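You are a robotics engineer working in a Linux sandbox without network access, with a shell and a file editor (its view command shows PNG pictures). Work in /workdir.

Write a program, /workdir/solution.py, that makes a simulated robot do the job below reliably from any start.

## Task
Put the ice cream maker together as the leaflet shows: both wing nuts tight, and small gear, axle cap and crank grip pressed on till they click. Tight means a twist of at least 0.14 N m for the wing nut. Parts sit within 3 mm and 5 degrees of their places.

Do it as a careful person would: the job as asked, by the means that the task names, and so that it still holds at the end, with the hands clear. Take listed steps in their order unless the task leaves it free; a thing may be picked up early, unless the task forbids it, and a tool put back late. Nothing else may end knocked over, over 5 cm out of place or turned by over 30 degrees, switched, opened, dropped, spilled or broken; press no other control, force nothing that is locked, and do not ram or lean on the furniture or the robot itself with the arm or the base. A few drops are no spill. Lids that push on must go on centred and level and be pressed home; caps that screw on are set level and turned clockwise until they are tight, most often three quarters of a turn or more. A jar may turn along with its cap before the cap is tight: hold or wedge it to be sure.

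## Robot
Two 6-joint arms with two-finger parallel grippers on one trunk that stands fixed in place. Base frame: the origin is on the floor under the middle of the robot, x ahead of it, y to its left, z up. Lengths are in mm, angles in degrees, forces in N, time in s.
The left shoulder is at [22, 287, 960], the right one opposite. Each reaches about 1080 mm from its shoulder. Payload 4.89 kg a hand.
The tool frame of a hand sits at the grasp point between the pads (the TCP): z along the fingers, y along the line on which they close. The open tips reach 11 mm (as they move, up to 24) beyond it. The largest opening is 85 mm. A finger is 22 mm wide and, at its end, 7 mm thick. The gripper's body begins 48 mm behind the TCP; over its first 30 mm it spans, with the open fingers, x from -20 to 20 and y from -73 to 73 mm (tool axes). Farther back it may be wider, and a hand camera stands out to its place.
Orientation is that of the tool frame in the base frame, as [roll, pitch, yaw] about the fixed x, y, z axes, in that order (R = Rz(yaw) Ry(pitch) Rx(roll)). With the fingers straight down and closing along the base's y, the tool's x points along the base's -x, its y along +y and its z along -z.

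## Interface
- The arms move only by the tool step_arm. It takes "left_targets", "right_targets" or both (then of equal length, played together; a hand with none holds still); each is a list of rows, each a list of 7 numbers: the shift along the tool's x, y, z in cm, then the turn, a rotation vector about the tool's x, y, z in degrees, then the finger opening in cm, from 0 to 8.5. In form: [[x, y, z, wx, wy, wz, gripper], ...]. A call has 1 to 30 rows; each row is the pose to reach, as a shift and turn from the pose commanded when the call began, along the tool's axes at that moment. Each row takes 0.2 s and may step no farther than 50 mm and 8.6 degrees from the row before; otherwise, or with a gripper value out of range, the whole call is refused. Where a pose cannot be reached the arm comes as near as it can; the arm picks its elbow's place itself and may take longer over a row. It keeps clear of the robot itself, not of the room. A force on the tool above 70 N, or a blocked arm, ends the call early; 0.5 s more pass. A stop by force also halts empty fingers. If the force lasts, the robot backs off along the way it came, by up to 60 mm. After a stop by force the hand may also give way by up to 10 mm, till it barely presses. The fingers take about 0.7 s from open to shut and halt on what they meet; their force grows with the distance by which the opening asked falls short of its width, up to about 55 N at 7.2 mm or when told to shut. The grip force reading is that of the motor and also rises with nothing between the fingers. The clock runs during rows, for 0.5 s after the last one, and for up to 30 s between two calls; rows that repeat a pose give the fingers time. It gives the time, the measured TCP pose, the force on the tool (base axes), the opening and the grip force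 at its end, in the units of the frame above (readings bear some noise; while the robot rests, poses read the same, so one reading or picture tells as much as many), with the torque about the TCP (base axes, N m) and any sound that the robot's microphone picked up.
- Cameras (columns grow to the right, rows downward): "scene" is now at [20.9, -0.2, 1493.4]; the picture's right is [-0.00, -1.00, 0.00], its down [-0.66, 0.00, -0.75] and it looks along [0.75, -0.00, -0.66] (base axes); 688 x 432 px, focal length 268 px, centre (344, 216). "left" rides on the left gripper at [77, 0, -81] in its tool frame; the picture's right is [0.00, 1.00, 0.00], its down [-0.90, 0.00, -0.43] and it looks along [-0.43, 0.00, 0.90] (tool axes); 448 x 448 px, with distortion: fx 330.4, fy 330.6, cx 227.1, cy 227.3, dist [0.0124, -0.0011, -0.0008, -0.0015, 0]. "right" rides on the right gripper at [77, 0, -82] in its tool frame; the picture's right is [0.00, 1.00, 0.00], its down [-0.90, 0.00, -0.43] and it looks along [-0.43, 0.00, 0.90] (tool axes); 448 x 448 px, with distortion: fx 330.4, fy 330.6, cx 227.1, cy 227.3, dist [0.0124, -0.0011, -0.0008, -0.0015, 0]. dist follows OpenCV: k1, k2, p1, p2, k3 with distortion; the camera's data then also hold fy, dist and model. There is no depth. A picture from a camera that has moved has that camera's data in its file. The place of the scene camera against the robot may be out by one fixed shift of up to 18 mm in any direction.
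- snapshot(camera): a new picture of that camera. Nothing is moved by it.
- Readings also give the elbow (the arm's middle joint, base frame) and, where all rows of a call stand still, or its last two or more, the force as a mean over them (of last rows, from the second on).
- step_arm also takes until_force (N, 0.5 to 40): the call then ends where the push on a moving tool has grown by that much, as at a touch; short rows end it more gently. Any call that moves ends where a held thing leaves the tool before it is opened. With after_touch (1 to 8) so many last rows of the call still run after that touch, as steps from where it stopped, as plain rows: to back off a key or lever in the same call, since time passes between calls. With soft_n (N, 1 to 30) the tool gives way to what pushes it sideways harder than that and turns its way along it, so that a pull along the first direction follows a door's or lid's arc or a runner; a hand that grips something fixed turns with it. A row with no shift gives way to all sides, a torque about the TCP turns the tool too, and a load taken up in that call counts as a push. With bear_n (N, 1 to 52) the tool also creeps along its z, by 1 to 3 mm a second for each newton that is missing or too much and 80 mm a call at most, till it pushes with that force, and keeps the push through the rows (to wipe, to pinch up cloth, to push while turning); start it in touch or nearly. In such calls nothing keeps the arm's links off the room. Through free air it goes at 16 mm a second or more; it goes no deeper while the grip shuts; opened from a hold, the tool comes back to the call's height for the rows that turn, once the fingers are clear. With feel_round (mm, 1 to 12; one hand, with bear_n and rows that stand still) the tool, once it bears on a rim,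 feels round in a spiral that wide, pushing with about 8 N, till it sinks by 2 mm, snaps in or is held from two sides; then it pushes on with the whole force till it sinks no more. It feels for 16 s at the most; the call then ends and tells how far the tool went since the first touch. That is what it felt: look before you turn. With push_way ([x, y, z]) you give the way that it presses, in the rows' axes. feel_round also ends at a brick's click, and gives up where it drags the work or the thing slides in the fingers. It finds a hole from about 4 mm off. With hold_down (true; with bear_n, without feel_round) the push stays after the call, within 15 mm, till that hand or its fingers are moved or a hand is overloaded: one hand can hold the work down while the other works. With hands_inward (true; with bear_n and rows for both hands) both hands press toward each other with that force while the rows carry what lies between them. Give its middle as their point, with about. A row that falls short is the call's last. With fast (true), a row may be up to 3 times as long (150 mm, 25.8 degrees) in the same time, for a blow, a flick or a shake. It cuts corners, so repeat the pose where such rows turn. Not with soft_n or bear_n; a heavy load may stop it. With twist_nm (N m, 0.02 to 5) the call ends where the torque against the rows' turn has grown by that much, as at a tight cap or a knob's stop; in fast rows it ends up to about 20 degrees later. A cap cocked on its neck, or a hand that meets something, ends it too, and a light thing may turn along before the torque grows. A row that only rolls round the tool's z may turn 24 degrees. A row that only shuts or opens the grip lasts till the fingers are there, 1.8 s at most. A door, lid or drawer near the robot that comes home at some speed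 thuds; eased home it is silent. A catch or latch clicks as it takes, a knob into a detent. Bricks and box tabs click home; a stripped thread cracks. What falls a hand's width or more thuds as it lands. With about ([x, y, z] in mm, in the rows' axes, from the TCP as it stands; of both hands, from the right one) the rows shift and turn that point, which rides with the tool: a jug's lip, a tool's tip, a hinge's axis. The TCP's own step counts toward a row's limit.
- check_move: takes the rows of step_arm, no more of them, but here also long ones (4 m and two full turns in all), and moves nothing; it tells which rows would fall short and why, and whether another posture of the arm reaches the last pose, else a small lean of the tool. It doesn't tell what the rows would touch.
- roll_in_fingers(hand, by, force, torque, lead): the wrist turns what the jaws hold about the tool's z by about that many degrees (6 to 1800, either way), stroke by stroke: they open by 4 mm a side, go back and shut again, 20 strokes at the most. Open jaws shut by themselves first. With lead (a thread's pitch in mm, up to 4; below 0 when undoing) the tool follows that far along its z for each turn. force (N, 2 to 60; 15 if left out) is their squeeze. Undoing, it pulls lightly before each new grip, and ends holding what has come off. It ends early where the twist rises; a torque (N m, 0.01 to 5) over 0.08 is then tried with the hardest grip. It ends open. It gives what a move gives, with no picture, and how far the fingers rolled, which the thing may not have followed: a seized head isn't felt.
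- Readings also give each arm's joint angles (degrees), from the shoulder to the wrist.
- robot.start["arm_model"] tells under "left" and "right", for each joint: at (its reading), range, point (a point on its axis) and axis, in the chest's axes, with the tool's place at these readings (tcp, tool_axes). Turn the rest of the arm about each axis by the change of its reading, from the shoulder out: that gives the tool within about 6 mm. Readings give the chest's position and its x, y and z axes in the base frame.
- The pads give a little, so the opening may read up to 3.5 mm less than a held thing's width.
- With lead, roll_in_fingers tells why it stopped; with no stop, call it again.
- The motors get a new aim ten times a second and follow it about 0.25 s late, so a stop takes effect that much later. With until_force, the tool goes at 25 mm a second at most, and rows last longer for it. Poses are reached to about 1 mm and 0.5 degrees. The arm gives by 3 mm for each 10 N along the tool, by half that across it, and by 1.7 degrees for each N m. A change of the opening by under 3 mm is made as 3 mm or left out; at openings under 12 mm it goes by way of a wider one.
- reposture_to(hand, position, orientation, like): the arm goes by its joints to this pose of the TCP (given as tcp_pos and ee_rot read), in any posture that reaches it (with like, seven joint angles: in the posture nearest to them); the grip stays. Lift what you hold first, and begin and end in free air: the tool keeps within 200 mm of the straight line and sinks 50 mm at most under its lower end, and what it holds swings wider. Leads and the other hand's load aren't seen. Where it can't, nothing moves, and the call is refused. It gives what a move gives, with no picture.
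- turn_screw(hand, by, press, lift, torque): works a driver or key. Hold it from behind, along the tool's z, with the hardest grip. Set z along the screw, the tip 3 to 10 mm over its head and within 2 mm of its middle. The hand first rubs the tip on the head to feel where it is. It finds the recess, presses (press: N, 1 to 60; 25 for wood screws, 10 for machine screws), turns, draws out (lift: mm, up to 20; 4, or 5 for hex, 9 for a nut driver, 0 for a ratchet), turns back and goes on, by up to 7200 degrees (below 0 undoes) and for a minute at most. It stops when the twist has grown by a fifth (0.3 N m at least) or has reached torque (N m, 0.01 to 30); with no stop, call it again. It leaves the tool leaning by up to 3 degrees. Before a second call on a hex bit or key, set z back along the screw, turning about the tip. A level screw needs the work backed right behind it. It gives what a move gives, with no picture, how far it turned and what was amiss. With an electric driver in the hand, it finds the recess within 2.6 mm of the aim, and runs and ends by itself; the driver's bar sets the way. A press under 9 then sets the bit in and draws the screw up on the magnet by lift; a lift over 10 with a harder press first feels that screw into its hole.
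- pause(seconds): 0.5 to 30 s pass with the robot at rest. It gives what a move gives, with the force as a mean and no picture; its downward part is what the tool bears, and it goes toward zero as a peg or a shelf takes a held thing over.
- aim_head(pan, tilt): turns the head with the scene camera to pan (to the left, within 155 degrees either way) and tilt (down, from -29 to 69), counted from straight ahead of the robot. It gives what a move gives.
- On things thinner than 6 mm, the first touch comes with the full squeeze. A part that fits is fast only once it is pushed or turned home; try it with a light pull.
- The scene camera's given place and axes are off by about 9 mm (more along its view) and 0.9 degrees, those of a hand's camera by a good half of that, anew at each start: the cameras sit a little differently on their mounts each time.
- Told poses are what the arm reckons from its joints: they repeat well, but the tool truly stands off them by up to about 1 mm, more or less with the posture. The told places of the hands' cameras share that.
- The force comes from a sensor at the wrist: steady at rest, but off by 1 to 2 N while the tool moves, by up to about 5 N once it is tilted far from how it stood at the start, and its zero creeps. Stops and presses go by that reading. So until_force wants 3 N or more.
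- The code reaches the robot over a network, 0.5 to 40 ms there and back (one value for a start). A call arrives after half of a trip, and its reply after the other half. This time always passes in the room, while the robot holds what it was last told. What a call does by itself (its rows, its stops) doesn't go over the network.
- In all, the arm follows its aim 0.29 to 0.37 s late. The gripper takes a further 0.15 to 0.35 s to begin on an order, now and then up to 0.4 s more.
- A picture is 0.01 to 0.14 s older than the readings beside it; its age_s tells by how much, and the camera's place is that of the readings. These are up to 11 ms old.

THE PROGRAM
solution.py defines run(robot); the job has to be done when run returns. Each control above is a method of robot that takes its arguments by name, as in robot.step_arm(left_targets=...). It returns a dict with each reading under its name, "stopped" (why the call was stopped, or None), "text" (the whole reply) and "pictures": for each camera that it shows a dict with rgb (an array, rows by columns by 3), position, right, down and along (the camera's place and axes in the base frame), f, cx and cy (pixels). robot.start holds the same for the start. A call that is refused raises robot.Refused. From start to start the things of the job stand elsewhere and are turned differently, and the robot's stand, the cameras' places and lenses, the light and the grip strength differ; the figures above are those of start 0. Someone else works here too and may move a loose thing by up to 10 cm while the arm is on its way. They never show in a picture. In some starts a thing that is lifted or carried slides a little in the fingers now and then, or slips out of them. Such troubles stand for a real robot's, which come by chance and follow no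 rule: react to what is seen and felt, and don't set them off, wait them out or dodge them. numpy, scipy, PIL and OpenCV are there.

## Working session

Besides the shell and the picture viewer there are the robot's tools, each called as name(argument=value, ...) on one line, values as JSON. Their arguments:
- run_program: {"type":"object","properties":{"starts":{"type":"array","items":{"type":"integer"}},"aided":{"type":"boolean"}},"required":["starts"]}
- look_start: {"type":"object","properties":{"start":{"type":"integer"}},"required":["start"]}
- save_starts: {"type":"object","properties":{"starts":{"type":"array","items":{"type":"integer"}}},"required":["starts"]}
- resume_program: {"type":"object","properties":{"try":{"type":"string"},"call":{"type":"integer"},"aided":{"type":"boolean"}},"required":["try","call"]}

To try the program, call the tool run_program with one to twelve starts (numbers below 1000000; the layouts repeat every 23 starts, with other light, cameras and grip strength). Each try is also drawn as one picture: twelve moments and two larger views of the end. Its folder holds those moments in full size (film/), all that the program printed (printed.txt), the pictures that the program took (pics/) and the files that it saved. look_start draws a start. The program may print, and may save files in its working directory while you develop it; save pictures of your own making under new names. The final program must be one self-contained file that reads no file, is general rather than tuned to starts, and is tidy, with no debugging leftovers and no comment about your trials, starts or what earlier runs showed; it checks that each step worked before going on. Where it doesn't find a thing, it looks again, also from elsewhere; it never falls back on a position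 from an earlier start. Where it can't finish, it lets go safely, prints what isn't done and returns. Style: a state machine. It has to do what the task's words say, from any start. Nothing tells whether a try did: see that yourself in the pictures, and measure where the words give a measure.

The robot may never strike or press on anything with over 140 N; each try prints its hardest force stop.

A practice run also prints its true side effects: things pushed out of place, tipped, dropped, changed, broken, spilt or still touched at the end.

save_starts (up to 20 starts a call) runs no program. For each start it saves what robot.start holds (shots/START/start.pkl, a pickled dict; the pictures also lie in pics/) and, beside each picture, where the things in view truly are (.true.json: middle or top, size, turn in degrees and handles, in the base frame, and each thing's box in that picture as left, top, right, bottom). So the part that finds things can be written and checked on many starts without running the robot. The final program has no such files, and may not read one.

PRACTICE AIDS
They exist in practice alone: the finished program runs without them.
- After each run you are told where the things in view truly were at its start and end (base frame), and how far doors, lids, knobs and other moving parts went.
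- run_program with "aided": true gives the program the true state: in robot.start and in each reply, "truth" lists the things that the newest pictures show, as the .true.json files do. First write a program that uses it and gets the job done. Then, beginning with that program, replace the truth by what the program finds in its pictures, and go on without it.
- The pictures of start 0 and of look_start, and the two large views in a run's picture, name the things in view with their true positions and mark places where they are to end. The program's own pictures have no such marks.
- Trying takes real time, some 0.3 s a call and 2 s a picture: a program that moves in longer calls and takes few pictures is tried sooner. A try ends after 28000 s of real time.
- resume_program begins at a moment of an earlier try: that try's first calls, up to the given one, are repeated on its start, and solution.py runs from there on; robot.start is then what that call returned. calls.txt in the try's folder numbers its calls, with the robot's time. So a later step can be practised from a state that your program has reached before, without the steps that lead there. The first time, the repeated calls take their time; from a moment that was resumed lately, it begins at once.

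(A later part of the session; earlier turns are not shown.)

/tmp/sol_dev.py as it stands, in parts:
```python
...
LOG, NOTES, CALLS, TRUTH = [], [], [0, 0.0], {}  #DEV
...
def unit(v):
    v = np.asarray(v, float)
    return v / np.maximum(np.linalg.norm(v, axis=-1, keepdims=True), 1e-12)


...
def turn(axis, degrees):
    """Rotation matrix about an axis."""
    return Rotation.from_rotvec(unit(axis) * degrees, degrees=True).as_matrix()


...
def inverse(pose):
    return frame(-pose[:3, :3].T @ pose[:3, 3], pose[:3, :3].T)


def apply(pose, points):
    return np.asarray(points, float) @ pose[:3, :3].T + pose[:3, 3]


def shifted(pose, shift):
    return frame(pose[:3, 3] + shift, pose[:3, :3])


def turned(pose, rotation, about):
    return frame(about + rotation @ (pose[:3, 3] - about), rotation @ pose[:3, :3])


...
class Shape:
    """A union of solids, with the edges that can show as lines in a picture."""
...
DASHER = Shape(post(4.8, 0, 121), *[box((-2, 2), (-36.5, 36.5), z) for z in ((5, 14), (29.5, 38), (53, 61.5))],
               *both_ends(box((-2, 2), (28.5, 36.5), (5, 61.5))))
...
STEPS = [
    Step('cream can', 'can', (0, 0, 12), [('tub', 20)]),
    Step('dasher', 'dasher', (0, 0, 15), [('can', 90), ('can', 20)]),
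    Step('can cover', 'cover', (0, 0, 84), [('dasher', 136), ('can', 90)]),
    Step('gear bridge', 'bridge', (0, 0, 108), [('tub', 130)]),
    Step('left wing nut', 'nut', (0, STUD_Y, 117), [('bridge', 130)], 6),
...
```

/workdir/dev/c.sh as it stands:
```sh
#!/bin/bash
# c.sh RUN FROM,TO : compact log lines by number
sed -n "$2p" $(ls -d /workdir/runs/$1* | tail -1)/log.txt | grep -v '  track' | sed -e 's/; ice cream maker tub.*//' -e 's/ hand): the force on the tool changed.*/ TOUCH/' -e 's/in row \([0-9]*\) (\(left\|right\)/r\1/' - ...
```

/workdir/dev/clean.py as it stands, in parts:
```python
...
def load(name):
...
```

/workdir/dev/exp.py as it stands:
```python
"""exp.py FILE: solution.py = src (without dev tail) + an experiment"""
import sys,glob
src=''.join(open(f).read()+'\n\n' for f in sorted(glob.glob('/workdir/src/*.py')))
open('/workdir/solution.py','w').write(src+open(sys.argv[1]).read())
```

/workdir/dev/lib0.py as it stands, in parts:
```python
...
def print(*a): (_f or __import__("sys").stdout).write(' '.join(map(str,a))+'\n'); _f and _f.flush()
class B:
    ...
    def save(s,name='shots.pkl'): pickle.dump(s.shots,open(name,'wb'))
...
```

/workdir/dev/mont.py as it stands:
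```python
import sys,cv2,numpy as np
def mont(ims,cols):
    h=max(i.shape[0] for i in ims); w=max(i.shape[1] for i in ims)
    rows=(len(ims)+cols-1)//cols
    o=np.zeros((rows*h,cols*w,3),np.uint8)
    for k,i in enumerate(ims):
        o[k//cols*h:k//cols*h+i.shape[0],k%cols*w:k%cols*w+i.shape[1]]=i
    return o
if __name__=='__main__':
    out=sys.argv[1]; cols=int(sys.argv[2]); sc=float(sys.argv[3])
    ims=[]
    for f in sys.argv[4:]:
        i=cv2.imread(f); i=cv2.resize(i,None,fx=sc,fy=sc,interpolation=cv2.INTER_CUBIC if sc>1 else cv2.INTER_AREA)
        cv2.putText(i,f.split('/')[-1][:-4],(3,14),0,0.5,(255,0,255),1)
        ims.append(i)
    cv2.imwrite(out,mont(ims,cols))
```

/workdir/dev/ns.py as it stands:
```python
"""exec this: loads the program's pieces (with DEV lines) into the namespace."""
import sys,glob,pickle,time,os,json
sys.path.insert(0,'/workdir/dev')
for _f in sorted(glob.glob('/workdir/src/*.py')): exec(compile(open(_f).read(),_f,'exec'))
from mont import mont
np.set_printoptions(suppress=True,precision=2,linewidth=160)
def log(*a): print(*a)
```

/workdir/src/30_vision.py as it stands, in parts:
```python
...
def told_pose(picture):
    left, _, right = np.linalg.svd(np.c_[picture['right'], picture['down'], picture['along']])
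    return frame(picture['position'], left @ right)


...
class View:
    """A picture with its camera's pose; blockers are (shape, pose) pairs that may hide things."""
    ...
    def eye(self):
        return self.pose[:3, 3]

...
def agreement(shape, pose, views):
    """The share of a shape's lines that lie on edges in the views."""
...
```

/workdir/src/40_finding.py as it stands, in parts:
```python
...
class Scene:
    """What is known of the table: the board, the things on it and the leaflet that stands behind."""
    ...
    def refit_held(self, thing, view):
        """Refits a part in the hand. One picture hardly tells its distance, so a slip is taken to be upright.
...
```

```bash
cd /workdir; cat > dev/x4.py <<'E'
MOST_SETBACKS = 3
del STEPS[2:]
E
python3 dev/exp.py dev/x4.py
```

```text
(no output)
```

run_program(starts=[303,305], aided=true)

```text
start 303: the program ran to its end; ended at 168 s after 78 calls; force stops 0; side effects: none; picture: runs/051_start303/film.png
truly, at the start (base frame, mm): cream can middle [837.0, 172.0, 798.0], turned 26.0 degrees; dasher middle [725.0, 170.0, 820.0], turned -90.0 degrees; can cover middle [870.0, 290.0, 770.0], turned -90.0 degrees; gear bridge middle [861.0, -230.0, 786.0], turned -90.0 degrees; flanged bush middle [791.0, 411.0, 767.0], turned 78.0 degrees; crank wheel middle [715.0, -180.0, 774.0], turned -90.0 degrees; wing nut middle [728.0, 88.0, 766.0], turned -145.0 degrees; wing nut middle [644.0, 173.0, 768.0], turned -49.0 degrees; small gear middle [833.0, -382.0, 764.0], turned -162.0 degrees; axle cap middle [680.0, -285.0, 767.0], turned -90.0 degrees; crank grip middle [700.0, -330.0, 770.0], turned 176.0 degrees
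truly, at the end (base frame, mm): cream can middle [840.0, 0.0, 810.0], turned 61.0 degrees; dasher middle [839.0, 0.0, 835.0], turned 89.0 degrees; can cover middle [870.0, 290.0, 770.0], turned -90.0 degrees; gear bridge middle [861.0, -230.0, 786.0], turned -90.0 degrees; flanged bush middle [791.0, 411.0, 767.0], turned 78.0 degrees; crank wheel middle [715.0, -180.0, 774.0], turned -90.0 degrees; wing nut middle [730.0, 89.0, 766.0], turned -145.0 degrees; wing nut middle [644.0, 173.0, 768.0], turned -49.0 degrees; small gear middle [833.0, -382.0, 764.0], turned -162.0 degrees; axle cap middle [680.0, -285.0, 767.0], turned -90.0 degrees; crank grip middle [700.0, -334.0, 770.0], turned -106.0 degrees
truly, parts that move: kitchen scale tare button slides from 0 (shut) to 2 (open) mm: -0 at the start, -0 to -0 on the way, -0 at the end
The ice cream maker is put together.

start 305: the program ran to its end; ended at 162 s after 73 calls; force stops 0; side effects: none; picture: runs/051_start305/film.png
truly, at the start (base frame, mm): cream can middle [891.0, 204.0, 798.0], turned -166.0 degrees; dasher middle [775.0, 220.0, 820.0], turned -90.0 degrees; can cover middle [916.0, 435.0, 770.0], turned -130.0 degrees; gear bridge middle [911.0, -180.0, 786.0], turned -90.0 degrees; flanged bush middle [905.0, 318.0, 767.0], turned -40.0 degrees; wheel spacer middle [815.0, 415.0, 763.0], turned 12.0 degrees; crank wheel middle [793.0, -104.0, 774.0], turned -16.0 degrees; wing nut middle [964.0, 335.0, 766.0], turned -177.0 degrees; wing nut middle [679.0, 408.0, 757.0], turned -96.0 degrees; small gear middle [841.0, -326.0, 764.0], turned -1.0 degrees; axle cap middle [710.0, -273.0, 767.0], turned -19.0 degrees; crank grip middle [781.0, -202.0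, 770.0], turned 18.0 degrees
truly, at the end (base frame, mm): cream can middle [890.0, 51.0, 810.0], turned -135.0 degrees; dasher middle [890.0, 51.0, 835.0], turned 91.0 degrees; can cover middle [916.0, 435.0, 770.0], turned -130.0 degrees; gear bridge middle [912.0, -180.0, 786.0], turned -90.0 degrees; flanged bush middle [905.0, 318.0, 767.0], turned -40.0 degrees; wheel spacer middle [815.0, 415.0, 763.0], turned 12.0 degrees; crank wheel middle [793.0, -104.0, 774.0], turned -16.0 degrees; wing nut middle [679.0, 408.0, 757.0], turned -96.0 degrees; small gear middle [841.0, -326.0, 764.0], turned -1.0 degrees; axle cap middle [710.0, -273.0, 767.0], turned -19.0 degrees; crank grip middle [783.0, -207.0, 770.0], turned -60.0 degrees
Setback (cream can): the part has slipped out of the hand
The ice cream maker is put together.
```

```bash
cd /workdir; cat dev/clean.py; cat dev/t_slide.py; grep -n "== look dasher" runs/051_start305/log.txt; L=$(grep -n "== look dasher" runs/051_start305/log.txt | cut -d: -f1); dev/c.sh 051_start305 $L,200 230
```

```text
"""exec: views from a clean run's pictures. load(RUN) -> (scene, {number: view})"""
exec(open('/workdir/dev/ns.py').read())
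def load(name):
    run=sorted(glob.glob('/workdir/runs/%s*'%name))[-1]; st=pickle.load(open('/workdir/shots/0/start.pkl','rb'))
    class R: start=st
    L=Link(R); arms={h:Arm(L,h) for h in('left','right')}; V={}
    for f in sorted(glob.glob(run+'/pics/*.png')):
        n,h=os.path.basename(f)[:-4].split('_')
        if int(n)==0 or h=='scene': continue
        pic=dict(json.load(open(f[:-4]+'.json')),rgb=cv2.imread(f)[...,::-1],hand=h); tool=told_pose(pic)@inverse(arms[h].mount)
        V[int(n)]=View(pic,told_pose(pic),tool,[(fingers(85),tool)])
    for h in arms:
        own=[V[n] for n in sorted(V) if V[n].picture['hand']==h]; c=calibrate(own[:7])
        for v in own: v.pose=v.pose@c
    pic=dict(json.load(open(run+'/pics/000_scene.json')),rgb=cv2.imread(run+'/pics/000_scene.png')[...,::-1])
    scene=Scene(frame(spot_board(View(pic,told_pose(pic)))[0])); first14=[V[n] for n in sorted(V)[:14]]
    scene.refit_board(first14); scene.search(first14,scene.board[:3,3],(300,480),FOUND)
    return scene,V
def note(*a): pass
"""t_slide.py GLOB...: agreement of held parts against a vertical offset from the true height -> /tmp/slide.pkl"""
exec(open('/workdir/dev/ns.py').read())
import re
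def shp(v,f): return Shape((v.astype(float),f.astype(int)))
OUT=[]; DS=[15,12,9,6,3,0,-3,-6,-9,-12,-15]
for g in sys.argv[2:]:
  for run in sorted(glob.glob('/workdir/runs/%s'%g)):
    if not os.path.exists(run+'/notes.pkl'): continue
    N=pickle.load(open(run+'/notes.pkl','rb')); L=open(run+'/log.txt').read().splitlines()
    PIC=dict(zip([int(l.split()[0]) for l in open(run+'/calls.txt') if 'snapshot' in l],sorted([f for f in glob.glob(run+'/pics/*.png') if '/000_' not in f],key=lambda f:int(os.path.basename(f).split('_')[0]))))
    for i,l in enumerate(L[:-1]):
        if l.startswith('held') and L[i+1].startswith('    truth'):
            _,tag,views,items=N[int(l.split('#')[-1])]; pose=items[0][2]
            ts=[(n,np.array(eval(c)),eval(z),float(t)) for n,c,t,z in re.findall(r'([a-z ]+) (\[[^]]*\]) yaw \S+ tilt (\S+) z (\[[^]]*\])',L[i+1][10:]) if 'tub' not in n]
            if not ts: continue
            n,c,z,t=min(ts,key=lambda t:np.linalg.norm(t[1]-pose[:3,3])); name=n.split()[-1]
            if t>4 or abs(pose[2,3]-z[0])>30: continue
            if pose[2,3]-z[0]>3: pose=shifted(pose,UP*(z[0]+.5-pose[2,3]))
            (num,cam,tool,hand),=views; f=PIC[num[0]][:-4]; pic=dict(json.load(open(f+'.json')),rgb=cv2.imread(f+'.png')[...,::-1])
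            view=View(pic,cam,tool,[(shp(v,f_),p) for v,f_,p in hand[:1]]); shape=KINDS[name].shape
            jaws,pinch=tool[:3,1],apply(tool,(0,0,18)); across=unit(np.cross(jaws,apply(pose,shape.middle)-view.eye)); away=np.cross(across,jaws)
            row=[]
            for d in DS:
                old=shifted(pose,UP*d)
                p=fit(shape,old,[view],(0.5,0.3,0.02,0.4,0.6,0.6),count=240,axes=np.c_[across,jaws,away],pivot=apply(inverse(old),pinch))
                row.append(agreement(shape,p,[view]))
            OUT.append((name,run[-12:],l.split('#')[-1],abs(across[2]),row))
pickle.dump(OUT,open(sys.argv[1],'wb'))
65:== look dasher call 48 time 105.7
== look dasher call 48 time 105.7
 . 49 [108.5] l n7 p[719.3,234.8,967.8] F[0.1,-0.8,0] w84.8 
 . 51 [111.8] l n13 p[749.7,167.7,967.3] F[0.2,-0.5,0] w84.8 
look 0.76 [774.8 220.4 759.9] tilt 0.3 yaw 0.1 #4
 truth dasher [775,220,820] yaw -90 tilt 0 z [759,880]
== plan dasher call 52 time 111.8
plan [774.6 220.1 820.4] tilt 0.3 yaw 0.1 roll 0 1.13 left w 9.6 lean 24.14 to None
== pick dasher call 52 time 111.8
 . 53 [119] l n20 p[790.2,193,939.6] F[-1.2,-1.7,1.4] w20.5 
ready 0.69 of 0.53 [0.9 0.8 0. ] tilt 0.3 yaw -0.3 #5
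 truth dasher [775,220,820] yaw -90 tilt 0 z [759,880]
 . 55 [122.3] l n13 {uf4.5} p[777.9,213.7,885.2] F[-1.2,0.2,2.1] w20.5 
 . 56 [123.7] l n2 p[777.9,213.7,885.2] F[-0.7,0,1.9] w10 
 . 57 [125.2] l n4 {uf15} p[777.7,213.8,899.2] F[-1.1,-0.6,0.9] w10 
== line_up dasher call 57 time 125.2
 . 58 [126.6] l n3 p[776.8,213.9,964.1] F[-1.3,-0.4,0] w10 
 . 59 [131.1] l n19 p[862.5,98.1,1055.4] F[0.2,-0.7,-0.7] w10 
 . 60 [134.5] l n14 p[886.1,56.4,1023] F[1.1,-1.1,-1.7] w10 
held 0.34 slip [-0.26 0.36 -0. ] moved [-0.44 0.04 0.04] [-0.11 -0.28 0.06] [888.5 50.8 897.7] tilt 0.3 yaw -0.4 [0.34 0.29 0.25 0.17 0.15] #6
 truth dasher [890,51,957] yaw 90 tilt 0 z [897,1018]
machine 0.6 [888.7 51. 759.6] tilt 0 yaw -0.1 #7
 base can 0.49 [-0.4 0.5 11.6] tilt 0.1 yaw 88.8 #8
== insert dasher call 61 time 134.5
 . 62 [137.5] l n10 {uf5} p[885.3,57.2,981.7] F[1.1,-1.4,-1] w10 
held 0.35 slip [-0.31 0.12 -0. ] moved [-0.26 0.21 0.04] [ 0.13 0.01 -0.11] [887.9 51.8 856.5] tilt 0.1 yaw 0.3 [0.35 0.29 0.26 0.25 0.19] #9
 truth dasher [889,52,916] yaw 91 tilt 0 z [855,977]
machine 0.54 [888.9 51. 759.6] tilt 0 yaw 0.1 #10
 base can 0.49 [-0.5 0.5 11.6] tilt 0.1 yaw 88.8 #11
 . 64 [144.4] l n30 {uf4} p[886.5,57.6,911] F[1.2,-0.9,-1.7] w10 
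 . 65 [145.2] l n1 {uf4} p[886.5,57.5,910.6] F[1.2,-1.2,-2] w10 
peck 0 off [0.18 0.72] foot 25.78 gate 90
 . 66 [147.3] l n8 {uf4} p[886.6,56.7,900.1] F[0.7,-1.4,0] w10 r8 TOUCH
peck 0 off [ 0.67 -0.18] foot 15.29 gate 20
seated 15.29 of 15
 . 67 [148.9] l n2 p[886.6,56.7,900.1] F[0.6,-1.2,-0.5] w21.6 
 . 68 [150.7] l n6 p[874.1,78,954.9] F[1.6,-0.9,-0.9] w21.6 
== check dasher call 68 time 150.7
 . 69 [154.6] l n15 p[818.8,-0.1,967.3] F[1.2,-0.2,-0.3] w85.3 
 . 71 [157.6] l n11 p[809.8,86.5,967.6] F[1.6,-1.2,-1.4] w85.3 
machine 0.57 [889.5 50.4 759.7] tilt 0 yaw -0.2 #12
check 0.55 off [ 1.08 0.68 -0.01] tilt 0.4 yaw 0.61 #13
 truth dasher [890,51,835] yaw 91 tilt 0 z [774,895]
== choose dasher call 72 time 157.6
== withdraw dasher call 72 time 157.6
 . 73 [161.8] l n15 p[520.7,500.4,1030.8] F[0.8,-0.8,-0.4] w85.3 
== report dasher call 73 time 161.8
```

```bash
cd /workdir; cat src/30_vision.py
```

```text
# ---------------------------------------------------------------- pictures and outline fitting

def told_pose(picture):
    left, _, right = np.linalg.svd(np.c_[picture['right'], picture['down'], picture['along']])
    return frame(picture['position'], left @ right)


def look_up(image, pixels):
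    return cv2.remap(image, pixels.astype(np.float32), None, cv2.INTER_LINEAR)


class View:
    """A picture with its camera's pose; blockers are (shape, pose) pairs that may hide things."""

    def __init__(self, picture, pose, tool=None, hand=()):
        self.picture, self.pose, self.tool, self.hand, self.blockers = picture, pose, tool, list(hand), list(hand)
        self.rgb, self.colours = np.asarray(picture['rgb'], np.float32), None
        self.focal = np.array([picture['f'], picture.get('fy', picture['f'])], float)
        self.centre = np.array([picture['cx'], picture['cy']], float)
        self.lens = np.array(picture.get('dist', np.zeros(5)), float)
        self.size = np.array(self.rgb.shape[1::-1])
        self.smooth = cv2.GaussianBlur(self.rgb, (0, 0), 0.6)
        level = self.smooth.mean(axis=2, keepdims=True) + 40
        dx, dy = (cv2.Scharr(self.smooth, -1, *order) / (32 * level) for order in ((1, 0), (0, 1)))
        lines = np.stack([dot(dx, dx), dot(dx, dy), dot(dy, dy)], -1)
        self.lines = cv2.GaussianBlur(lines / (lines[..., :1] + lines[..., 2:] + 0.05 ** 2), (0, 0), 0.8)

    @property
    def eye(self):
        return self.pose[:3, 3]

    def project(self, points):
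        """Pixels and depths of points in the base frame."""
        local = (np.asarray(points, float) - self.eye) @ self.pose[:3, :3]
        depth = np.maximum(local[..., 2], 1.0)
        x, y = local[..., 0] / depth, local[..., 1] / depth
        k1, k2, p1, p2, _ = self.lens
        near = x * x + y * y < 2
        r2 = near * (x * x + y * y)
        gain = 1 + r2 * (k1 + k2 * r2)
        u = x * gain + near * (2 * p1 * x * y + p2 * (r2 + 2 * x * x))
        v = y * gain + near * (2 * p2 * x * y + p1 * (r2 + 2 * y * y))
        return np.stack([u, v], -1) * self.focal + self.centre, depth

    def inside(self, pixels, margin=3):
        return np.all((pixels > margin) & (pixels < self.size - 1 - margin), axis=-1)

    def sample(self, pixels):
        return cv2.remap(self.smooth, pixels.astype(np.float32), None, cv2.INTER_CUBIC,
                         borderMode=cv2.BORDER_REPLICATE)

    def hidden(self, points, things):
        """Which points lie behind a face of the given (shape, pose) pairs."""
        rays = points - self.eye
        length = np.linalg.norm(rays, axis=1)
        rays = rays / length[:, None]
        covered = np.zeros(len(points), bool)
        for shape, pose in things:
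            to_middle = apply(pose, shape.middle) - self.eye
            along = np.clip(rays @ to_middle, 0, length)
            close = np.linalg.norm(rays * along[:, None] - to_middle, axis=1) < shape.radius
            close = np.flatnonzero(close & ~covered)
            if len(close) == 0:
                continue
            eye = apply(inverse(pose), self.eye)
            front = shape.facing(eye)
            a, b, c = shape.vertices[shape.faces[front].T] - eye
            local = rays[close] @ pose[:3, :3]
            ray, face = np.nonzero((local @ np.cross(a, b).T < 0) & (local @ np.cross(b, c).T < 0)
                                   & (local @ np.cross(c, a).T < 0))
            normal = shape.normals[front][face]
            reach = np.einsum('ij,ij->i', normal, a[face]) / np.einsum('ij,ij->i', normal, local[ray])
            covered[close[ray[reach < length[close[ray]] - 0.4]]] = True
        return covered

    def outline(self, shape, pose, count=160):
        """Points on the lines that a shape would show: places, pixels, normals in the picture."""
        front = shape.facing(apply(inverse(pose), self.eye))[shape.sides]
        lines = shape.edges[(front[:, 0] != front[:, 1]) | (shape.sharp & front[:, 0])]
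        ends = apply(pose, shape.vertices)[lines]
        pixels, _ = self.project(ends)
        step = pixels[:, 1] - pixels[:, 0]
        length = np.clip(np.linalg.norm(step, axis=1), 1e-6, 500)
        total = np.cumsum(length)
        count = int(min(count, total[-1] / 1.5)) + 1
        spot = (np.arange(count) + 0.5) * total[-1] / count
        line = np.searchsorted(total, spot)
        share = 1 - (total[line] - spot) / length[line]
        points = ends[line, 0] + share[:, None] * (ends[line, 1] - ends[line, 0])
        pixels, depth = self.project(points)
        keep = self.inside(pixels) & (depth > 20)
        keep[keep] = ~self.hidden(points[keep], [(shape, pose)] + self.blockers)
        return points[keep], pixels[keep], unit(step[line[keep]][:, ::-1] * (1, -1))

    def edge_profile(self, pixels, normals, reach):
        """Offsets along the normals, and how strongly a line runs across each offset."""
        offsets = np.arange(-2 * reach - 1, 2 * reach + 2) / 2
        spots = pixels[:, None] + offsets[:, None] * normals[:, None]
        side = normals[:, None, ::-1] * (0.8, -0.8)
        one, other = self.sample(spots + side), self.sample(spots - side)
        mean = (one + other) / 2
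        across = np.linalg.norm(mean[:, 2:] - mean[:, :-2], axis=2)
        lengthwise = np.linalg.norm(one - other, axis=2)[:, 1:-1] / 1.6
        return offsets[1:-1], np.maximum(across - lengthwise, 0) / (mean[:, 1:-1].mean(axis=2) + 40)

    def edges_near(self, pixels, normals, reach):
        """For each outline point, the offset of the likeliest edge and its trust from 0 to 1."""
        offsets, strength = self.edge_profile(pixels, normals, reach)
        before, here, after = strength[:, :-2], strength[:, 1:-1], strength[:, 2:]
        trust = (here >= before) * (here >= after) * here ** 2 / (here ** 2 + 0.07 ** 2)
        best = np.argmax(trust * here ** 0.3 * np.exp(-(offsets[1:-1] / reach) ** 2), axis=1)
        before, here, after, trust = (a[np.arange(len(best)), best] for a in (before, here, after, trust))
        nudge = 0.25 * (after - before) / np.maximum(2 * here - before - after, 1e-6)
        return offsets[1:-1][best] + np.clip(nudge, -0.25, 0.25), trust

    def gradient(self, points, normals):
        """How far each point's pixel goes along its normal for a shift of the point."""
        local = (points - self.eye) @ self.pose[:3, :3]
        slope = np.c_[normals, -np.einsum('ij,ij->i', normals, local[:, :2]) / local[:, 2]]
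        return slope * (self.focal[0] / local[:, 2:]) @ self.pose[:3, :3].T


def nudged(pose, numbers, about):
    """A pose after a shift and a turn about a point, given as six numbers."""
    return shifted(turned(pose, Rotation.from_rotvec(numbers[3:], degrees=True).as_matrix(), about), numbers[:3])


def sightings(view, shape, pose, reach, count):
    """Outline points, their offsets to the nearest edges, these edges' weights and the slopes."""
    points, pixels, normals = view.outline(shape, pose, count)
    if len(points) < 4:
        return np.zeros((0, 3)), np.zeros(0), np.zeros(0), np.zeros((0, 3))
    offsets, trust = view.edges_near(pixels, normals, reach)
    return points, offsets, trust * min(2, 80 / len(points)), view.gradient(points, normals)


def slopes(points, gradient, about):
    return np.c_[gradient, np.radians(np.cross(points - about, gradient))]


def robust_step(matrix, offsets, weights, stiffness, so_far, reach):
    """The least-squares step that heeds the edges that agree, against a spring to the first guess."""
    step = np.zeros(matrix.shape[1])
    for scale in np.geomspace(reach, reach / 4, 6):
        heed = weights / (1 + ((offsets - matrix @ step) / scale) ** 2)
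        step = np.linalg.solve(matrix.T @ (matrix * heed[:, None]) + stiffness,
                               matrix.T @ (heed * offsets) - stiffness @ so_far)
    return step


def fit(shape, pose, views, play, reaches=(4, 3, 2, 2), count=160, axes=np.eye(3), pivot=None):
    """Fits a pose to the edges in views; play is how far a pivot may shift along axes and turn about them."""
    basis = np.kron(np.eye(2), axes)
    stiffness, moved = basis @ np.diag(np.array(play, float) ** -2) @ basis.T, np.zeros(6)
    for reach in reaches:
        about = apply(pose, shape.middle if pivot is None else pivot)
        seen = [sightings(view, shape, pose, reach, count) for view in views]
        points, offsets, weights, gradient = map(np.concatenate, zip(*seen))
        step = robust_step(slopes(points, gradient, about), offsets, weights, stiffness, moved, reach)
        pose, moved = nudged(pose, step, about), moved + step
    return pose


def agreement(shape, pose, views):
    """The share of a shape's lines that lie on edges in the views."""
    hits, count = 0.0, 12
    for view in views:
        points, pixels, normals = view.outline(shape, pose, 400)
        if len(points) > 3:
            offsets, trust = view.edges_near(pixels, normals, 2)
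            hits, count = hits + trust @ np.exp(-offsets ** 2), count + len(points)
    return hits / count


def slide(shape, pose, views, shifts, count=60):
    """How well a shape's lines meet edges after each of many small shifts."""
    total, seen = np.zeros(len(shifts)), 8
    for view in views:
        points, _, normals = view.outline(shape, pose, count)
        if len(points) < 4:
            continue
        xx, xy, yy = np.moveaxis(look_up(view.lines, view.project(points[:, None] + shifts)[0]), -1, 0)
        nx, ny = normals.T[..., None]
        total, seen = total + ((xx - yy) * (nx * nx - ny * ny) + 4 * xy * nx * ny).sum(axis=0), seen + len(points)
    return total / seen


def track(shape, pose, views, play, shifts, turned_poses=(), doubts=(0.06, 0.06), **how):
    """Refits a pose, and gives its agreement; one that is shifted or turned far must be better by doubts."""
    slid = [(slide(shape, start, views, shifts), start) for start in (pose, *turned_poses)]
    fits = [(fit(shape, pose, views, play, count=240, **how), 0)]
    for scores, start in sorted(slid, key=lambda pair: -pair[0].max())[:3]:
        far = fit(shape, shifted(start, shifts[np.argmax(scores)]), views, np.multiply(play, 3), count=240, **how)
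        fits.append((far, doubts[start is not pose]))
    rated = [(agreement(shape, one, views), doubt, one) for one, doubt in fits]
    log('    track', np.array([r[:2] for r in rated]).T.round(2).tolist()) if doubts[0] > 0.1 else 0  #DEV
    return best_rated(rated)


def best_rated(rated):
    """The agreement and the pose of the best of some (agreement, doubt, pose)."""
    score, _, pose = max(rated, key=lambda rating: rating[0] - rating[1])
    return score, pose


def spun(pose, axis, angles, about):
    return [turned(pose, turn(axis, angle), about) for angle in angles]


def lattice(reach, step):
    """Shifts in a grid; reach holds the extents along x, y and z."""
    ticks = [np.arange(-(extent // step), extent // step + 1) * step for extent in reach]
    return np.stack(np.meshgrid(*ticks), -1).reshape(-1, 3).astype(float)


def calibrate(views):
    """How a camera truly sits against its told pose, from the open fingers in its pictures."""
    mounts = np.array([inverse(view.tool) @ told_pose(view.picture) for view in views])
    mount = frame(mounts[:, :3, 3].mean(axis=0), Rotation.from_matrix(mounts[:, :3, :3]).mean().as_matrix())
    still = View(dict(views[0].picture, rgb=16 * np.mean([np.sqrt(view.rgb) for view in views], axis=0)), mount)
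    shifts = lattice((14, 14, 14), 1) * (1, 1, 2) @ mount[:3, :3].T
    scores = np.concatenate([slide(PADS, np.eye(4), [still], some, 100) for some in np.array_split(shifts, 8)])
    fits = []
    for roll, along in itertools.product((-0.8, 0, 0.8), (-4, -2, 0, 2, 4)):
        pads = turned(frame(shifts[np.argmax(scores)] + (0, 0, along)), turn(mount[:3, 2], roll), PADS.middle)
        for reach in (8, 6, 4, 3, 2):
            still.blockers = [(PAD_BACKS, pads)]
            pads = fit(PADS, pads, [still], (8, 8, 8, 0.7, 0.7, 0.7), (reach, reach), count=400)
        fits.append((agreement(PADS, pads, [still]), pads))
    pads = max(fits, key=first)[1]
    correction = inverse(mount) @ inverse(pads) @ mount
    log('calibrate', correction[:3, 3].round(1), rotvec(correction[:3, :3]).round(2), np.sort([f[0] for f in fits]).round(2))  #DEV
    return correction
```

```bash
cd /workdir; ls runs/051_start305/pics | grep png | tail -8 | tr '\n' ' '; ls runs/051_start303/pics | grep png | tail -8| tr '\n' ' '; cat > /tmp/z.py <<'E'
from PIL import Image, ImageDraw
import glob
def g(r,n): return glob.glob('/workdir/runs/%s/pics/%03d_*.png'%(r,n))[0]
def last(r,k): return sorted(glob.glob('/workdir/runs/%s/pics/*.png'%r))[k]
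fs=[g('050_start305',107),g('050_start305',109),g('050_start305',111),last('051_start305',-4),g('050_start303',83),g('050_start303',85),last('051_start303',-4),last('051_start303',-3)]
im=Image.new('RGB',(440*4,880))
for k,f in enumerate(fs):
    t=Image.open(f).convert('RGB').rotate(180).crop((120,90,320,290)).resize((440,440),Image.BICUBIC); ImageDraw.Draw(t).text((3,2),f[14:],fill='yellow'); im.paste(t,(k%4*440,k//4*440))
im.save('/tmp/p.png')
E
python3 /tmp/z.py
```

```text
060_left.png 063_left.png 065_left.png 068_left.png 077_left.png 079_left.png 088_left.png 090_left.png 065_left.png 067_left.png 070_left.png 074_left.png 083_left.png 085_left.png 094_left.png 096_left.png 
```

View /tmp/p.png

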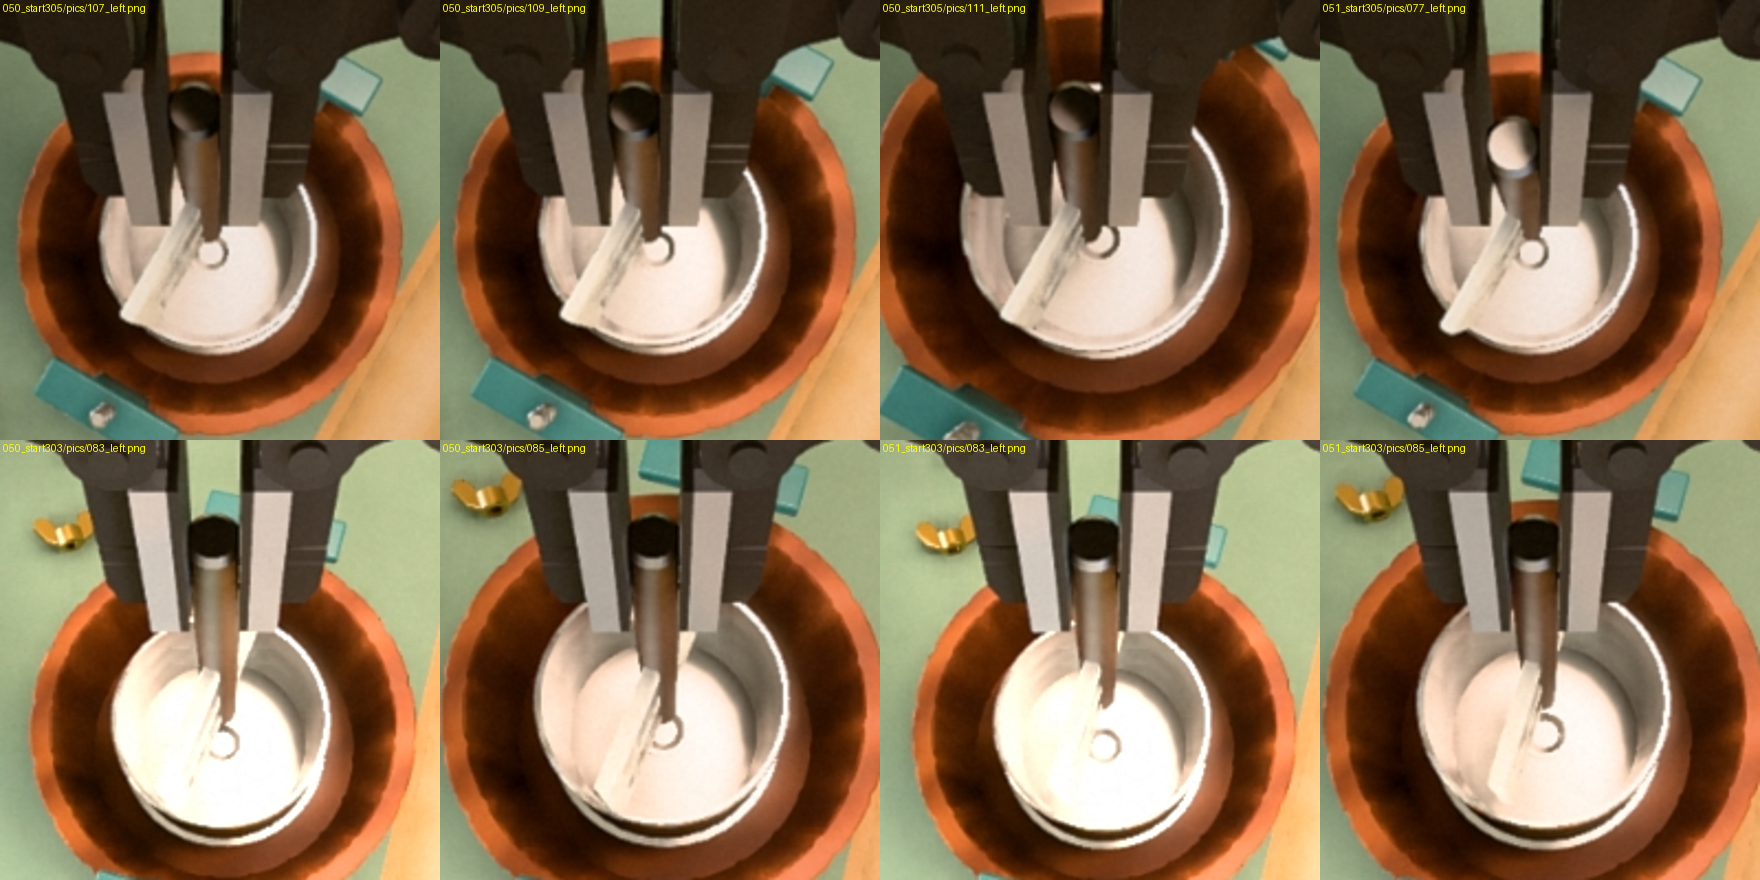

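```bash
cd /workdir; cat dev/ns.py; cat > dev/t_dash.py <<'E'
"""agreement map (tilt about jaws x shift across) of the held dasher"""
exec(open('/workdir/dev/ns.py').read())
def note(*a): pass
def shp(v,f): return Shape((v.astype(float),f.astype(int)))
def pic_of(f): return dict(json.load(open(f[:-4]+'.json')),rgb=cv2.imread(f)[...,::-1])
def held_notes(run):
    N=pickle.load(open(run+'/notes.pkl','rb'))
    PIC=dict(zip([int(l.split()[0]) for l in open(run+'/calls.txt') if 'snapshot' in l],sorted([f for f in glob.glob(run+'/pics/*.png') if '/000_' not in f],key=lambda f:int(os.path.basename(f).split('_')[0]))))
    for k,(_,tag,views,items) in enumerate(N):
        if tag=='held' and len(items[0][0])==len(DASHER.vertices):
            (num,cam,tool,hand),=views
            yield k,pic_of(PIC[num[0]]),cam,tool,[(shp(v,f_),p) for v,f_,p in hand[:1]],items[0][2],num[2]
def cases():
    for s,ns in ((303,(83,85)),(305,(107,109,111))):
        k,pic,cam,tool,hand,pose,w=next(held_notes('/workdir/runs/051_start%d'%s))
        yield 'good%d'%s,View(pic,cam,tool,hand),inverse(tool)@pose
        for n in ns:
            p=pic_of('/workdir/runs/050_start%d/pics/%03d_left.png'%(s,n)); c=told_pose(p)@inverse(told_pose(pic))@cam; t=c@inverse(cam)@tool
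            yield 'bad%d_%d'%(s,n),View(p,c,t,[(hand[0][0],t)]),inverse(tool)@pose
if __name__=='__main__':
  for name,view,held in cases():
    old=view.tool@held; jaws,pinch=view.tool[:3,1],apply(view.tool,(0,0,18)); across=unit(np.cross(jaws,apply(old,DASHER.middle)-view.eye))
    print(name,'across',across.round(2),'jaws',jaws.round(2))
    for d in range(-7,8):
        print('%3d'%d,' '.join('%2d'%(100*agreement(DASHER,shifted(turned(old,turn(jaws,a),pinch),across*d),[view])) for a in np.arange(-6,6.1,.5)))
    sc=Scene(np.eye(4)); sc.prepare=lambda *a:None
    th=[t for t in sc.things if t.kind.name=='dasher'][0]; th.held=held
    globals()['truth']=lambda t:None
    sc.refit_held(th,view); print(LOG[-2:])
E
python3 dev/t_dash.py
```

```text
"""exec this: loads the program's pieces (with DEV lines) into the namespace."""
import sys,glob,pickle,time,os,json
sys.path.insert(0,'/workdir/dev')
for _f in sorted(glob.glob('/workdir/src/*.py')): exec(compile(open(_f).read(),_f,'exec'))
from mont import mont
np.set_printoptions(suppress=True,precision=2,linewidth=160)
def log(*a): print(*a)
good303 across [ 0.25 -0.93 -0.27] jaws [-0.96 -0.26  0.  ]
 -7  8  8  9 10 10 11 11 11 11 12 11 13 13 14 15 15 14 14 14 15 15 14 15 14 15
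 -6  9  9  9 10 11 11 10 11 10 11 13 12 13 14 14 16 15 16 16 17 16 15 16 14 15
 -5 10 10 11 11 12 12 12 12 12 14 13 15 14 15 15 14 16 14 13 15 15 15 15 15 15
 -4  9 10 12 12 10 11 12 13 14 14 14 15 15 15 16 16 17 16 17 16 17 14 17 14 14
 -3 12 13 13 13 14 12 13 14 14 15 14 14 12 15 14 16 15 16 15 15 15 14 14 15 14
 -2 16 16 15 14 14 13 13 14 16 15 15 16 16 18 18 18 17 15 14 13 13 11 13 12 11
 -1 17 19 18 18 18 18 17 16 17 19 17 19 19 19 17 16 15 15 13 13 14 13 12 13 13
  0 16 15 16 15 15 16 17 16 18 18 20 20 22 20 19 16 16 15 15 15 13 14 12 12 11
  1 14 13 14 14 15 15 16 16 17 17 17 17 14 14 13 12 10 12 14 14 14 14 13 13 14
  2 15 13 15 15 15 14 14 14 15 15 15 13 13 11 11 11 12 13 12 15 12 10 10 10 10
  3 14 15 15 17 16 15 15 14 15 14 12 12 11 10  9 10 10 12 10 11 10 11 11 11 11
  4 15 17 18 16 16 15 15 15 12 12 11 10 10  9 11 11 12 13 11 11 10 10 10  9 10
  5 18 18 17 18 17 15 16 13 12 11 12 10 10 11 13 12 13 14 13 11 10 10 11  8  7
  6 16 15 16 14 15 15 14 13 12 12 12 11 14 13 15 16 15 11 12 11 10 10  7  9  8
  7 14 15 12 13 13 11 12 10  9  9  9 12 15 13 15 13 11 11 11 10 10 11 11  8  7
    track [[0.24, 0.31, 0.18, 0.22], [0.0, 0.3, 0.3, 0.3]]
held 0.23785337574781917 slip [-0.06 -0.17 -0.  ] moved [0.14 0.1  0.02] [-0.14 -0.06 -0.04] [839.1  -1.3 897.3] tilt 0.5 yaw 0.3 [0.24 0.17 0.17 0.15 0.17]
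[]
bad303_83 across [ 0.25 -0.93 -0.27] jaws [-0.97 -0.26  0.  ]
 -7  9  9 10 11 11 11 12 12 12 12 12 13 13 13 15 15 15 17 16 16 16 16 16 18 19
 -6 11 11 10 11 11 13 12 12 11 11 12 12 13 14 14 16 16 17 15 17 17 16 19 19 19
 -5 10 11 12 12 14 14 14 15 13 16 15 16 16 17 16 16 17 16 14 16 16 18 18 19 19
 -4 12 12 13 13 13 12 14 14 14 15 15 15 17 16 17 17 17 18 19 18 21 21 21 22 21
 -3 13 13 13 14 15 14 16 16 18 17 17 17 15 16 15 17 16 17 18 19 18 20 19 21 20
 -2 18 17 16 16 17 18 17 17 17 17 16 16 17 17 18 20 21 21 22 21 20 20 20 18 19
 -1 18 20 18 19 20 20 21 21 20 21 20 20 20 20 20 21 21 22 20 20 21 19 18 20 19
  0 19 18 18 17 17 17 18 17 18 18 19 18 20 21 23 22 25 23 24 23 22 23 21 19 20
  1 17 16 15 15 16 15 17 17 17 18 19 20 19 22 20 20 19 20 20 19 17 17 18 20 20
  2 17 16 16 17 17 17 17 17 17 17 18 17 19 19 18 17 18 17 18 20 18 18 20 19 17
  3 18 19 17 19 18 18 18 17 18 17 17 18 18 17 16 17 17 17 16 16 15 18 16 17 18
  4 21 20 20 20 20 20 18 18 18 19 18 18 17 16 18 16 17 18 17 15 17 16 17 18 16
  5 21 22 21 22 22 20 23 20 19 18 18 18 16 19 19 21 17 18 16 19 15 17 17 16 14
  6 18 17 19 18 18 19 18 19 16 18 17 17 22 21 23 20 19 16 18 18 16 16 16 16 15
  7 19 20 19 18 19 18 16 16 17 16 15 20 19 18 20 15 15 16 15 16 18 17 16 14 13
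    track [[0.23, 0.22, 0.2, 0.21], [0.0, 0.3, 0.3, 0.3]]
held 0.23419150895001264 slip [-0.31 -0.14 -0.  ] moved [0.05 0.33 0.08] [0.04 0.24 0.02] [840.1  -2.1 895.5] tilt 0.7 yaw 0.1 [0.23 0.2  0.2  0.21 0.22]
[]
bad303_85 across [ 0.25 -0.93 -0.27] jaws [-0.97 -0.26  0.  ]
 -7 16 15 16 17 16 19 19 20 20 19 20 20 21 22 24 25 23 26 24 24 23 23 22 24 24
 -6 15 15 16 16 17 19 20 20 19 19 20 21 23 23 24 25 26 24 23 24 23 24 24 26 26
 -5 17 18 19 19 20 21 21 21 20 21 21 24 23 24 23 23 22 22 20 22 22 24 24 26 25
 -4 17 18 19 20 20 20 22 22 23 24 25 25 26 25 26 24 24 23 24 23 26 25 24 24 22
 -3 19 20 21 22 22 21 23 24 26 24 24 24 22 24 22 23 22 24 24 24 24 26 24 26 25
 -2 27 25 23 25 26 26 24 25 25 24 24 23 23 23 24 25 26 25 25 25 24 22 23 22 22
 -1 26 28 25 25 27 27 26 27 28 28 27 27 27 27 27 27 27 26 26 25 24 22 24 24 22
  0 27 26 26 24 24 24 25 23 25 24 25 24 26 27 28 27 29 27 28 26 25 26 24 21 23
  1 24 23 23 22 23 22 23 24 24 24 25 26 24 27 25 25 23 22 22 21 21 20 19 22 21
  2 25 25 24 25 24 25 24 24 24 24 24 24 24 23 23 21 22 21 22 22 21 19 22 20 19
  3 26 27 25 28 26 26 24 24 24 24 24 24 22 23 21 22 20 21 19 18 17 20 18 18 18
  4 28 29 29 28 28 28 26 25 26 25 24 22 21 21 20 20 20 21 20 17 18 16 18 18 17
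  5 30 30 31 30 30 27 29 25 24 23 22 22 20 24 21 23 21 20 17 20 17 18 17 16 15
  6 28 25 28 25 25 26 24 25 22 22 22 23 25 23 24 22 20 17 20 18 18 16 16 16 15
  7 28 28 25 25 26 23 22 20 20 17 20 22 19 19 20 17 15 17 16 17 17 17 17 14 13
    track [[0.31, 0.23, 0.3, 0.31], [0.0, 0.3, 0.3, 0.17]]
held 0.3093918822263414 slip [-0.22 -0.21 -0.  ] moved [0.14 0.26 0.06] [-0.08  0.12  0.02] [839.3  -2.  854.3] tilt 0.7 yaw 0.0 [0.31 0.26 0.25 0.25 0.26]
[]
good305 across [ 0.49 -0.86 -0.14] jaws [-0.87 -0.49  0.  ]
 -7 14 13 12 13 12 12 12 14 15 18 18 19 17 17 17 16 16 16 16 18 17 17 17 15 14
 -6 15 13 13 14 14 14 15 16 16 14 13 14 13 11 11 13 13 13 14 15 14 13 13 14 15
 -5 15 15 17 16 17 16 14 12 12 12 14 13 12 14 15 13 13 14 15 14 13 15 16 20 19
 -4 17 17 16 15 13 12 10 10 13 12 12 12 14 14 13 13 13 15 14 16 18 21 20 20 19
 -3 18 15 13 11 11 11 11 12 13 13 13 14 14 12 13 14 16 21 22 21 21 20 19 17 16
 -2 15 13 12 13 14 14 17 17 15 15 16 13 13 15 18 25 26 24 22 19 16 16 12 12 11
 -1 13 12 14 14 17 19 18 18 20 20 19 20 23 28 33 29 25 21 20 17 15 13 12 11 11
  0  9 11 12 12 16 15 16 18 20 22 27 30 34 33 24 22 20 18 18 16 15 16 14 14 15
  1  8  9 12 15 16 16 20 22 24 26 30 27 22 18 16 14 15 14 13 13 14 13 16 14 13
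  2 11 13 15 16 19 22 23 23 24 22 21 17 14 14 14 14 12 12 12 11 12 11 11 11 10
  3 16 20 22 23 24 25 22 19 19 17 14 14 14 12 11  9  9  8  7 10 10 10 10  8  8
  4 23 24 26 26 22 20 16 16 16 15 15 15 11 12  8  9  9  9 10  9  9  9  8  7  8
  5 25 22 20 19 16 13 16 16 14 14 12 10  9  9  9  9  9 10  8  9  9  8  9  8  7
  6 21 17 16 15 14 16 15 15 12 10  9  9  9  9  8  8  9  8  8  8  7  8  6  5  8
  7 18 17 14 14 16 16 14 13 10 11 11  9  9  9  8  8  9  9  7  6  6  7  7  7  9
    track [[0.35, 0.34, 0.35, 0.35], [0.0, 0.17, 0.3, 0.3]]
held 0.3463577344066493 slip [-0.13  0.15 -0.  ] moved [-0.19  0.04  0.02] [ 0.14  0.05 -0.06] [888.5  50.9 897.7] tilt 0.2 yaw -0.3 [0.35 0.34 0.29 0.26 0.2 ]
[]
bad305_107 across [ 0.49 -0.86 -0.15] jaws [-0.87 -0.5   0.  ]
 -7 22 23 22 22 21 17 16 16 17 21 20 18 18 19 20 21 20 19 18 21 24 26 29 26 23
 -6 19 19 16 15 15 15 16 20 22 22 21 20 23 21 20 20 19 20 22 30 31 27 25 22 20
 -5 12 13 11 12 12 13 16 18 18 18 18 19 20 20 19 20 25 31 34 32 28 23 23 20 19
 -4 10 10 10 11 12 15 17 16 15 17 19 19 19 20 24 27 28 28 21 19 16 16 16 15 13
 -3 11 11 12 13 16 18 16 16 19 20 20 21 25 24 26 23 20 18 15 13 13 12 12 12 12
 -2 12 12 13 17 19 17 19 23 23 23 25 26 23 20 19 18 15 14 12 12 11 12 11 10 10
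 -1 13 16 17 19 21 23 24 26 25 23 22 19 17 17 18 15 13 12 13 12 12 11 10  9 11
  0 16 21 23 24 27 28 26 23 20 20 16 15 16 17 12 12 12 12 12 10 10 10 10 11 13
  1 25 27 27 27 26 22 20 18 17 14 15 17 15 12 13 13 12 12 11 11 11 11 14 12 12
  2 29 27 24 20 18 17 16 14 13 14 16 16 13 12 13 11 12 11 12 11 14 15 12 14 12
  3 23 20 19 16 15 14 11 11 14 15 13 13 14 12 11 13 11 12 12 14 12 13 12 10 11
  4 18 17 15 14 12 12 13 13 16 14 12 14 13 11  9 11 13 11 13 11 11  9  8 10  7
  5 14 13 12 12 11 11 14 16 14 14 13 12 10 12 11 13 11 12 10 10  9  6  7  7  7
  6 14 14 13 10 12 14 18 16 14 13 11 12 12 12 11 10 10  8  8  8  6  8  6  6  8
  7 12 12  9 12 16 18 18 15 12 14 13 11 12 11  9  8  8  7  7  6  7  6  7  7  9
    track [[0.22, 0.29, 0.34, 0.27], [0.0, 0.17, 0.3, 0.3]]
held 0.21894128030605106 slip [-0.25  0.29 -0.  ] moved [-0.37  0.07  0.04] [-0.52 -0.27  0.25] [887.3  50.1 898. ] tilt 0.9 yaw -0.8 [0.22 0.19 0.18 0.18 0.18]
[]
bad305_109 across [ 0.48 -0.86 -0.15] jaws [-0.87 -0.49  0.02]
 -7 22 23 22 23 20 17 16 16 17 21 18 16 17 17 17 19 16 17 17 17 21 24 25 23 21
 -6 18 19 15 14 14 14 16 20 22 22 21 20 23 23 20 19 19 20 22 30 32 27 23 20 19
 -5 12 12 11 11 11 13 17 20 17 16 18 20 20 19 18 19 25 31 34 31 26 22 23 21 19
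 -4 10 10 10 10 13 17 18 15 14 17 19 19 18 19 24 28 29 29 21 17 16 16 16 14 12
 -3 10 10 12 14 17 18 16 16 20 21 19 22 24 27 27 26 21 17 15 13 13 11 11 10 11
 -2 12 12 14 18 19 16 19 24 23 22 24 26 24 22 20 19 15 12 12 11 11 12 11  8  8
 -1 12 16 18 19 21 23 26 25 24 23 23 21 18 18 17 15 11 12 13 12 12 10  8  8  9
  0 17 23 23 24 26 28 26 23 21 21 18 16 16 16 12 12 12 14 12  9  8  9 10  9 11
  1 26 27 28 27 28 23 21 20 18 15 16 17 15 13 13 13 12 11  9 10 10  9 12 11 11
  2 30 27 24 22 19 19 16 13 14 14 16 15 13 13 13 11 10 10 11 12 12 13 10 11 12
  3 24 22 20 16 16 14 11 12 16 15 12 13 13 10 10 11 10 10 12 12 11 11 11  9  9
  4 18 18 16 15 12 13 15 15 15 13 12 12 11 11  9 10 12 12 13 10 10  8  7  7  6
  5 15 13 14 13 13 13 15 15 14 13 12 11  9 13 12 11 11 10  9  7  7  5  6  6  6
  6 15 15 14 11 13 15 16 14 13 13 11 12 13 12 11 10  9  6  5  5  5  5  5  4  7
  7 12 12 10 12 16 18 16 14 12 15 13 12 12 10  6  5  5  6  5  6  5  5  6  6  8
    track [[0.23, 0.3, 0.29, 0.41], [0.0, 0.17, 0.3, 0.3]]
held 0.2328233474606678 slip [-0.06  0.41 -0.  ] moved [-0.38 -0.15  0.02] [-0.55 -0.32  0.36] [887.1  48.  885.3] tilt 1.9 yaw -1.5 [0.23 0.2  0.19 0.19 0.19]
[]
bad305_111 across [ 0.48 -0.86 -0.15] jaws [-0.87 -0.49  0.02]
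 -7 23 24 21 20 17 15 15 13 14 17 15 15 15 15 15 15 15 16 16 15 19 24 24 25 22
 -6 18 17 12 12 13 12 14 18 20 19 20 19 20 20 19 18 18 19 22 27 30 27 26 21 18
 -5  9  9 10 10 10 14 15 17 18 17 18 18 18 19 18 19 25 30 33 31 29 25 21 18 16
 -4  9  9 10 10 12 15 16 15 14 16 16 18 17 19 24 27 27 26 21 20 17 15 15 15 13
 -3 10 11 12 13 17 17 15 15 18 19 19 22 24 26 25 22 19 18 17 13 12 12 12 13 12
 -2 11 12 13 16 16 15 18 22 22 24 27 27 22 20 18 19 17 14 12 11 12 12 11  9 10
 -1 11 14 16 18 20 22 24 27 27 21 20 18 15 16 16 15 14 13 12 12 12 11 11 10  9
  0 16 20 23 24 26 26 26 22 19 18 14 13 14 16 14 13 12 12 11 10 11 10  7  8  9
  1 25 26 27 27 25 21 20 17 15 15 15 14 14 15 13 11 11 12 11 10  8  8  9  9 11
  2 28 27 22 19 18 17 14 14 14 12 14 14 14 11 12 11 12 11 11 10 11 12 11 11  9
  3 22 20 18 16 16 13 13 14 13 15 15 13 13 11 12 11 10 10  9 11 10 10  9  8  8
  4 18 16 17 16 13 13 12 13 16 13 13 12 13 11 11 11 12 10 12 10 10  7  7  7  6
  5 15 15 15 14 13 12 13 16 16 14 14 13 11 12 11 12 11 11 10  8  7  6  7  7  7
  6 16 14 12 12 11 13 15 14 15 14 11 13 11 12 11  9  9  8  8  7  6  7  7  7  6
  7 13 12 10 12 13 16 16 16 13 12 12 12 11 10  8  6  7  6  5  6  6  6  7  6  6
    track [[0.15, 0.29, 0.35, 0.34], [0.0, 0.17, 0.3, 0.3]]
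held 0.14522152290872303 slip [-0.15  0.14 -0.  ] moved [-0.19  0.07  0.03] [ 0.27  0.13 -0.11] [887.3  47.  844.3] tilt 1.1 yaw -0.7 [0.15 0.17 0.17 0.2  0.16]
[]
```

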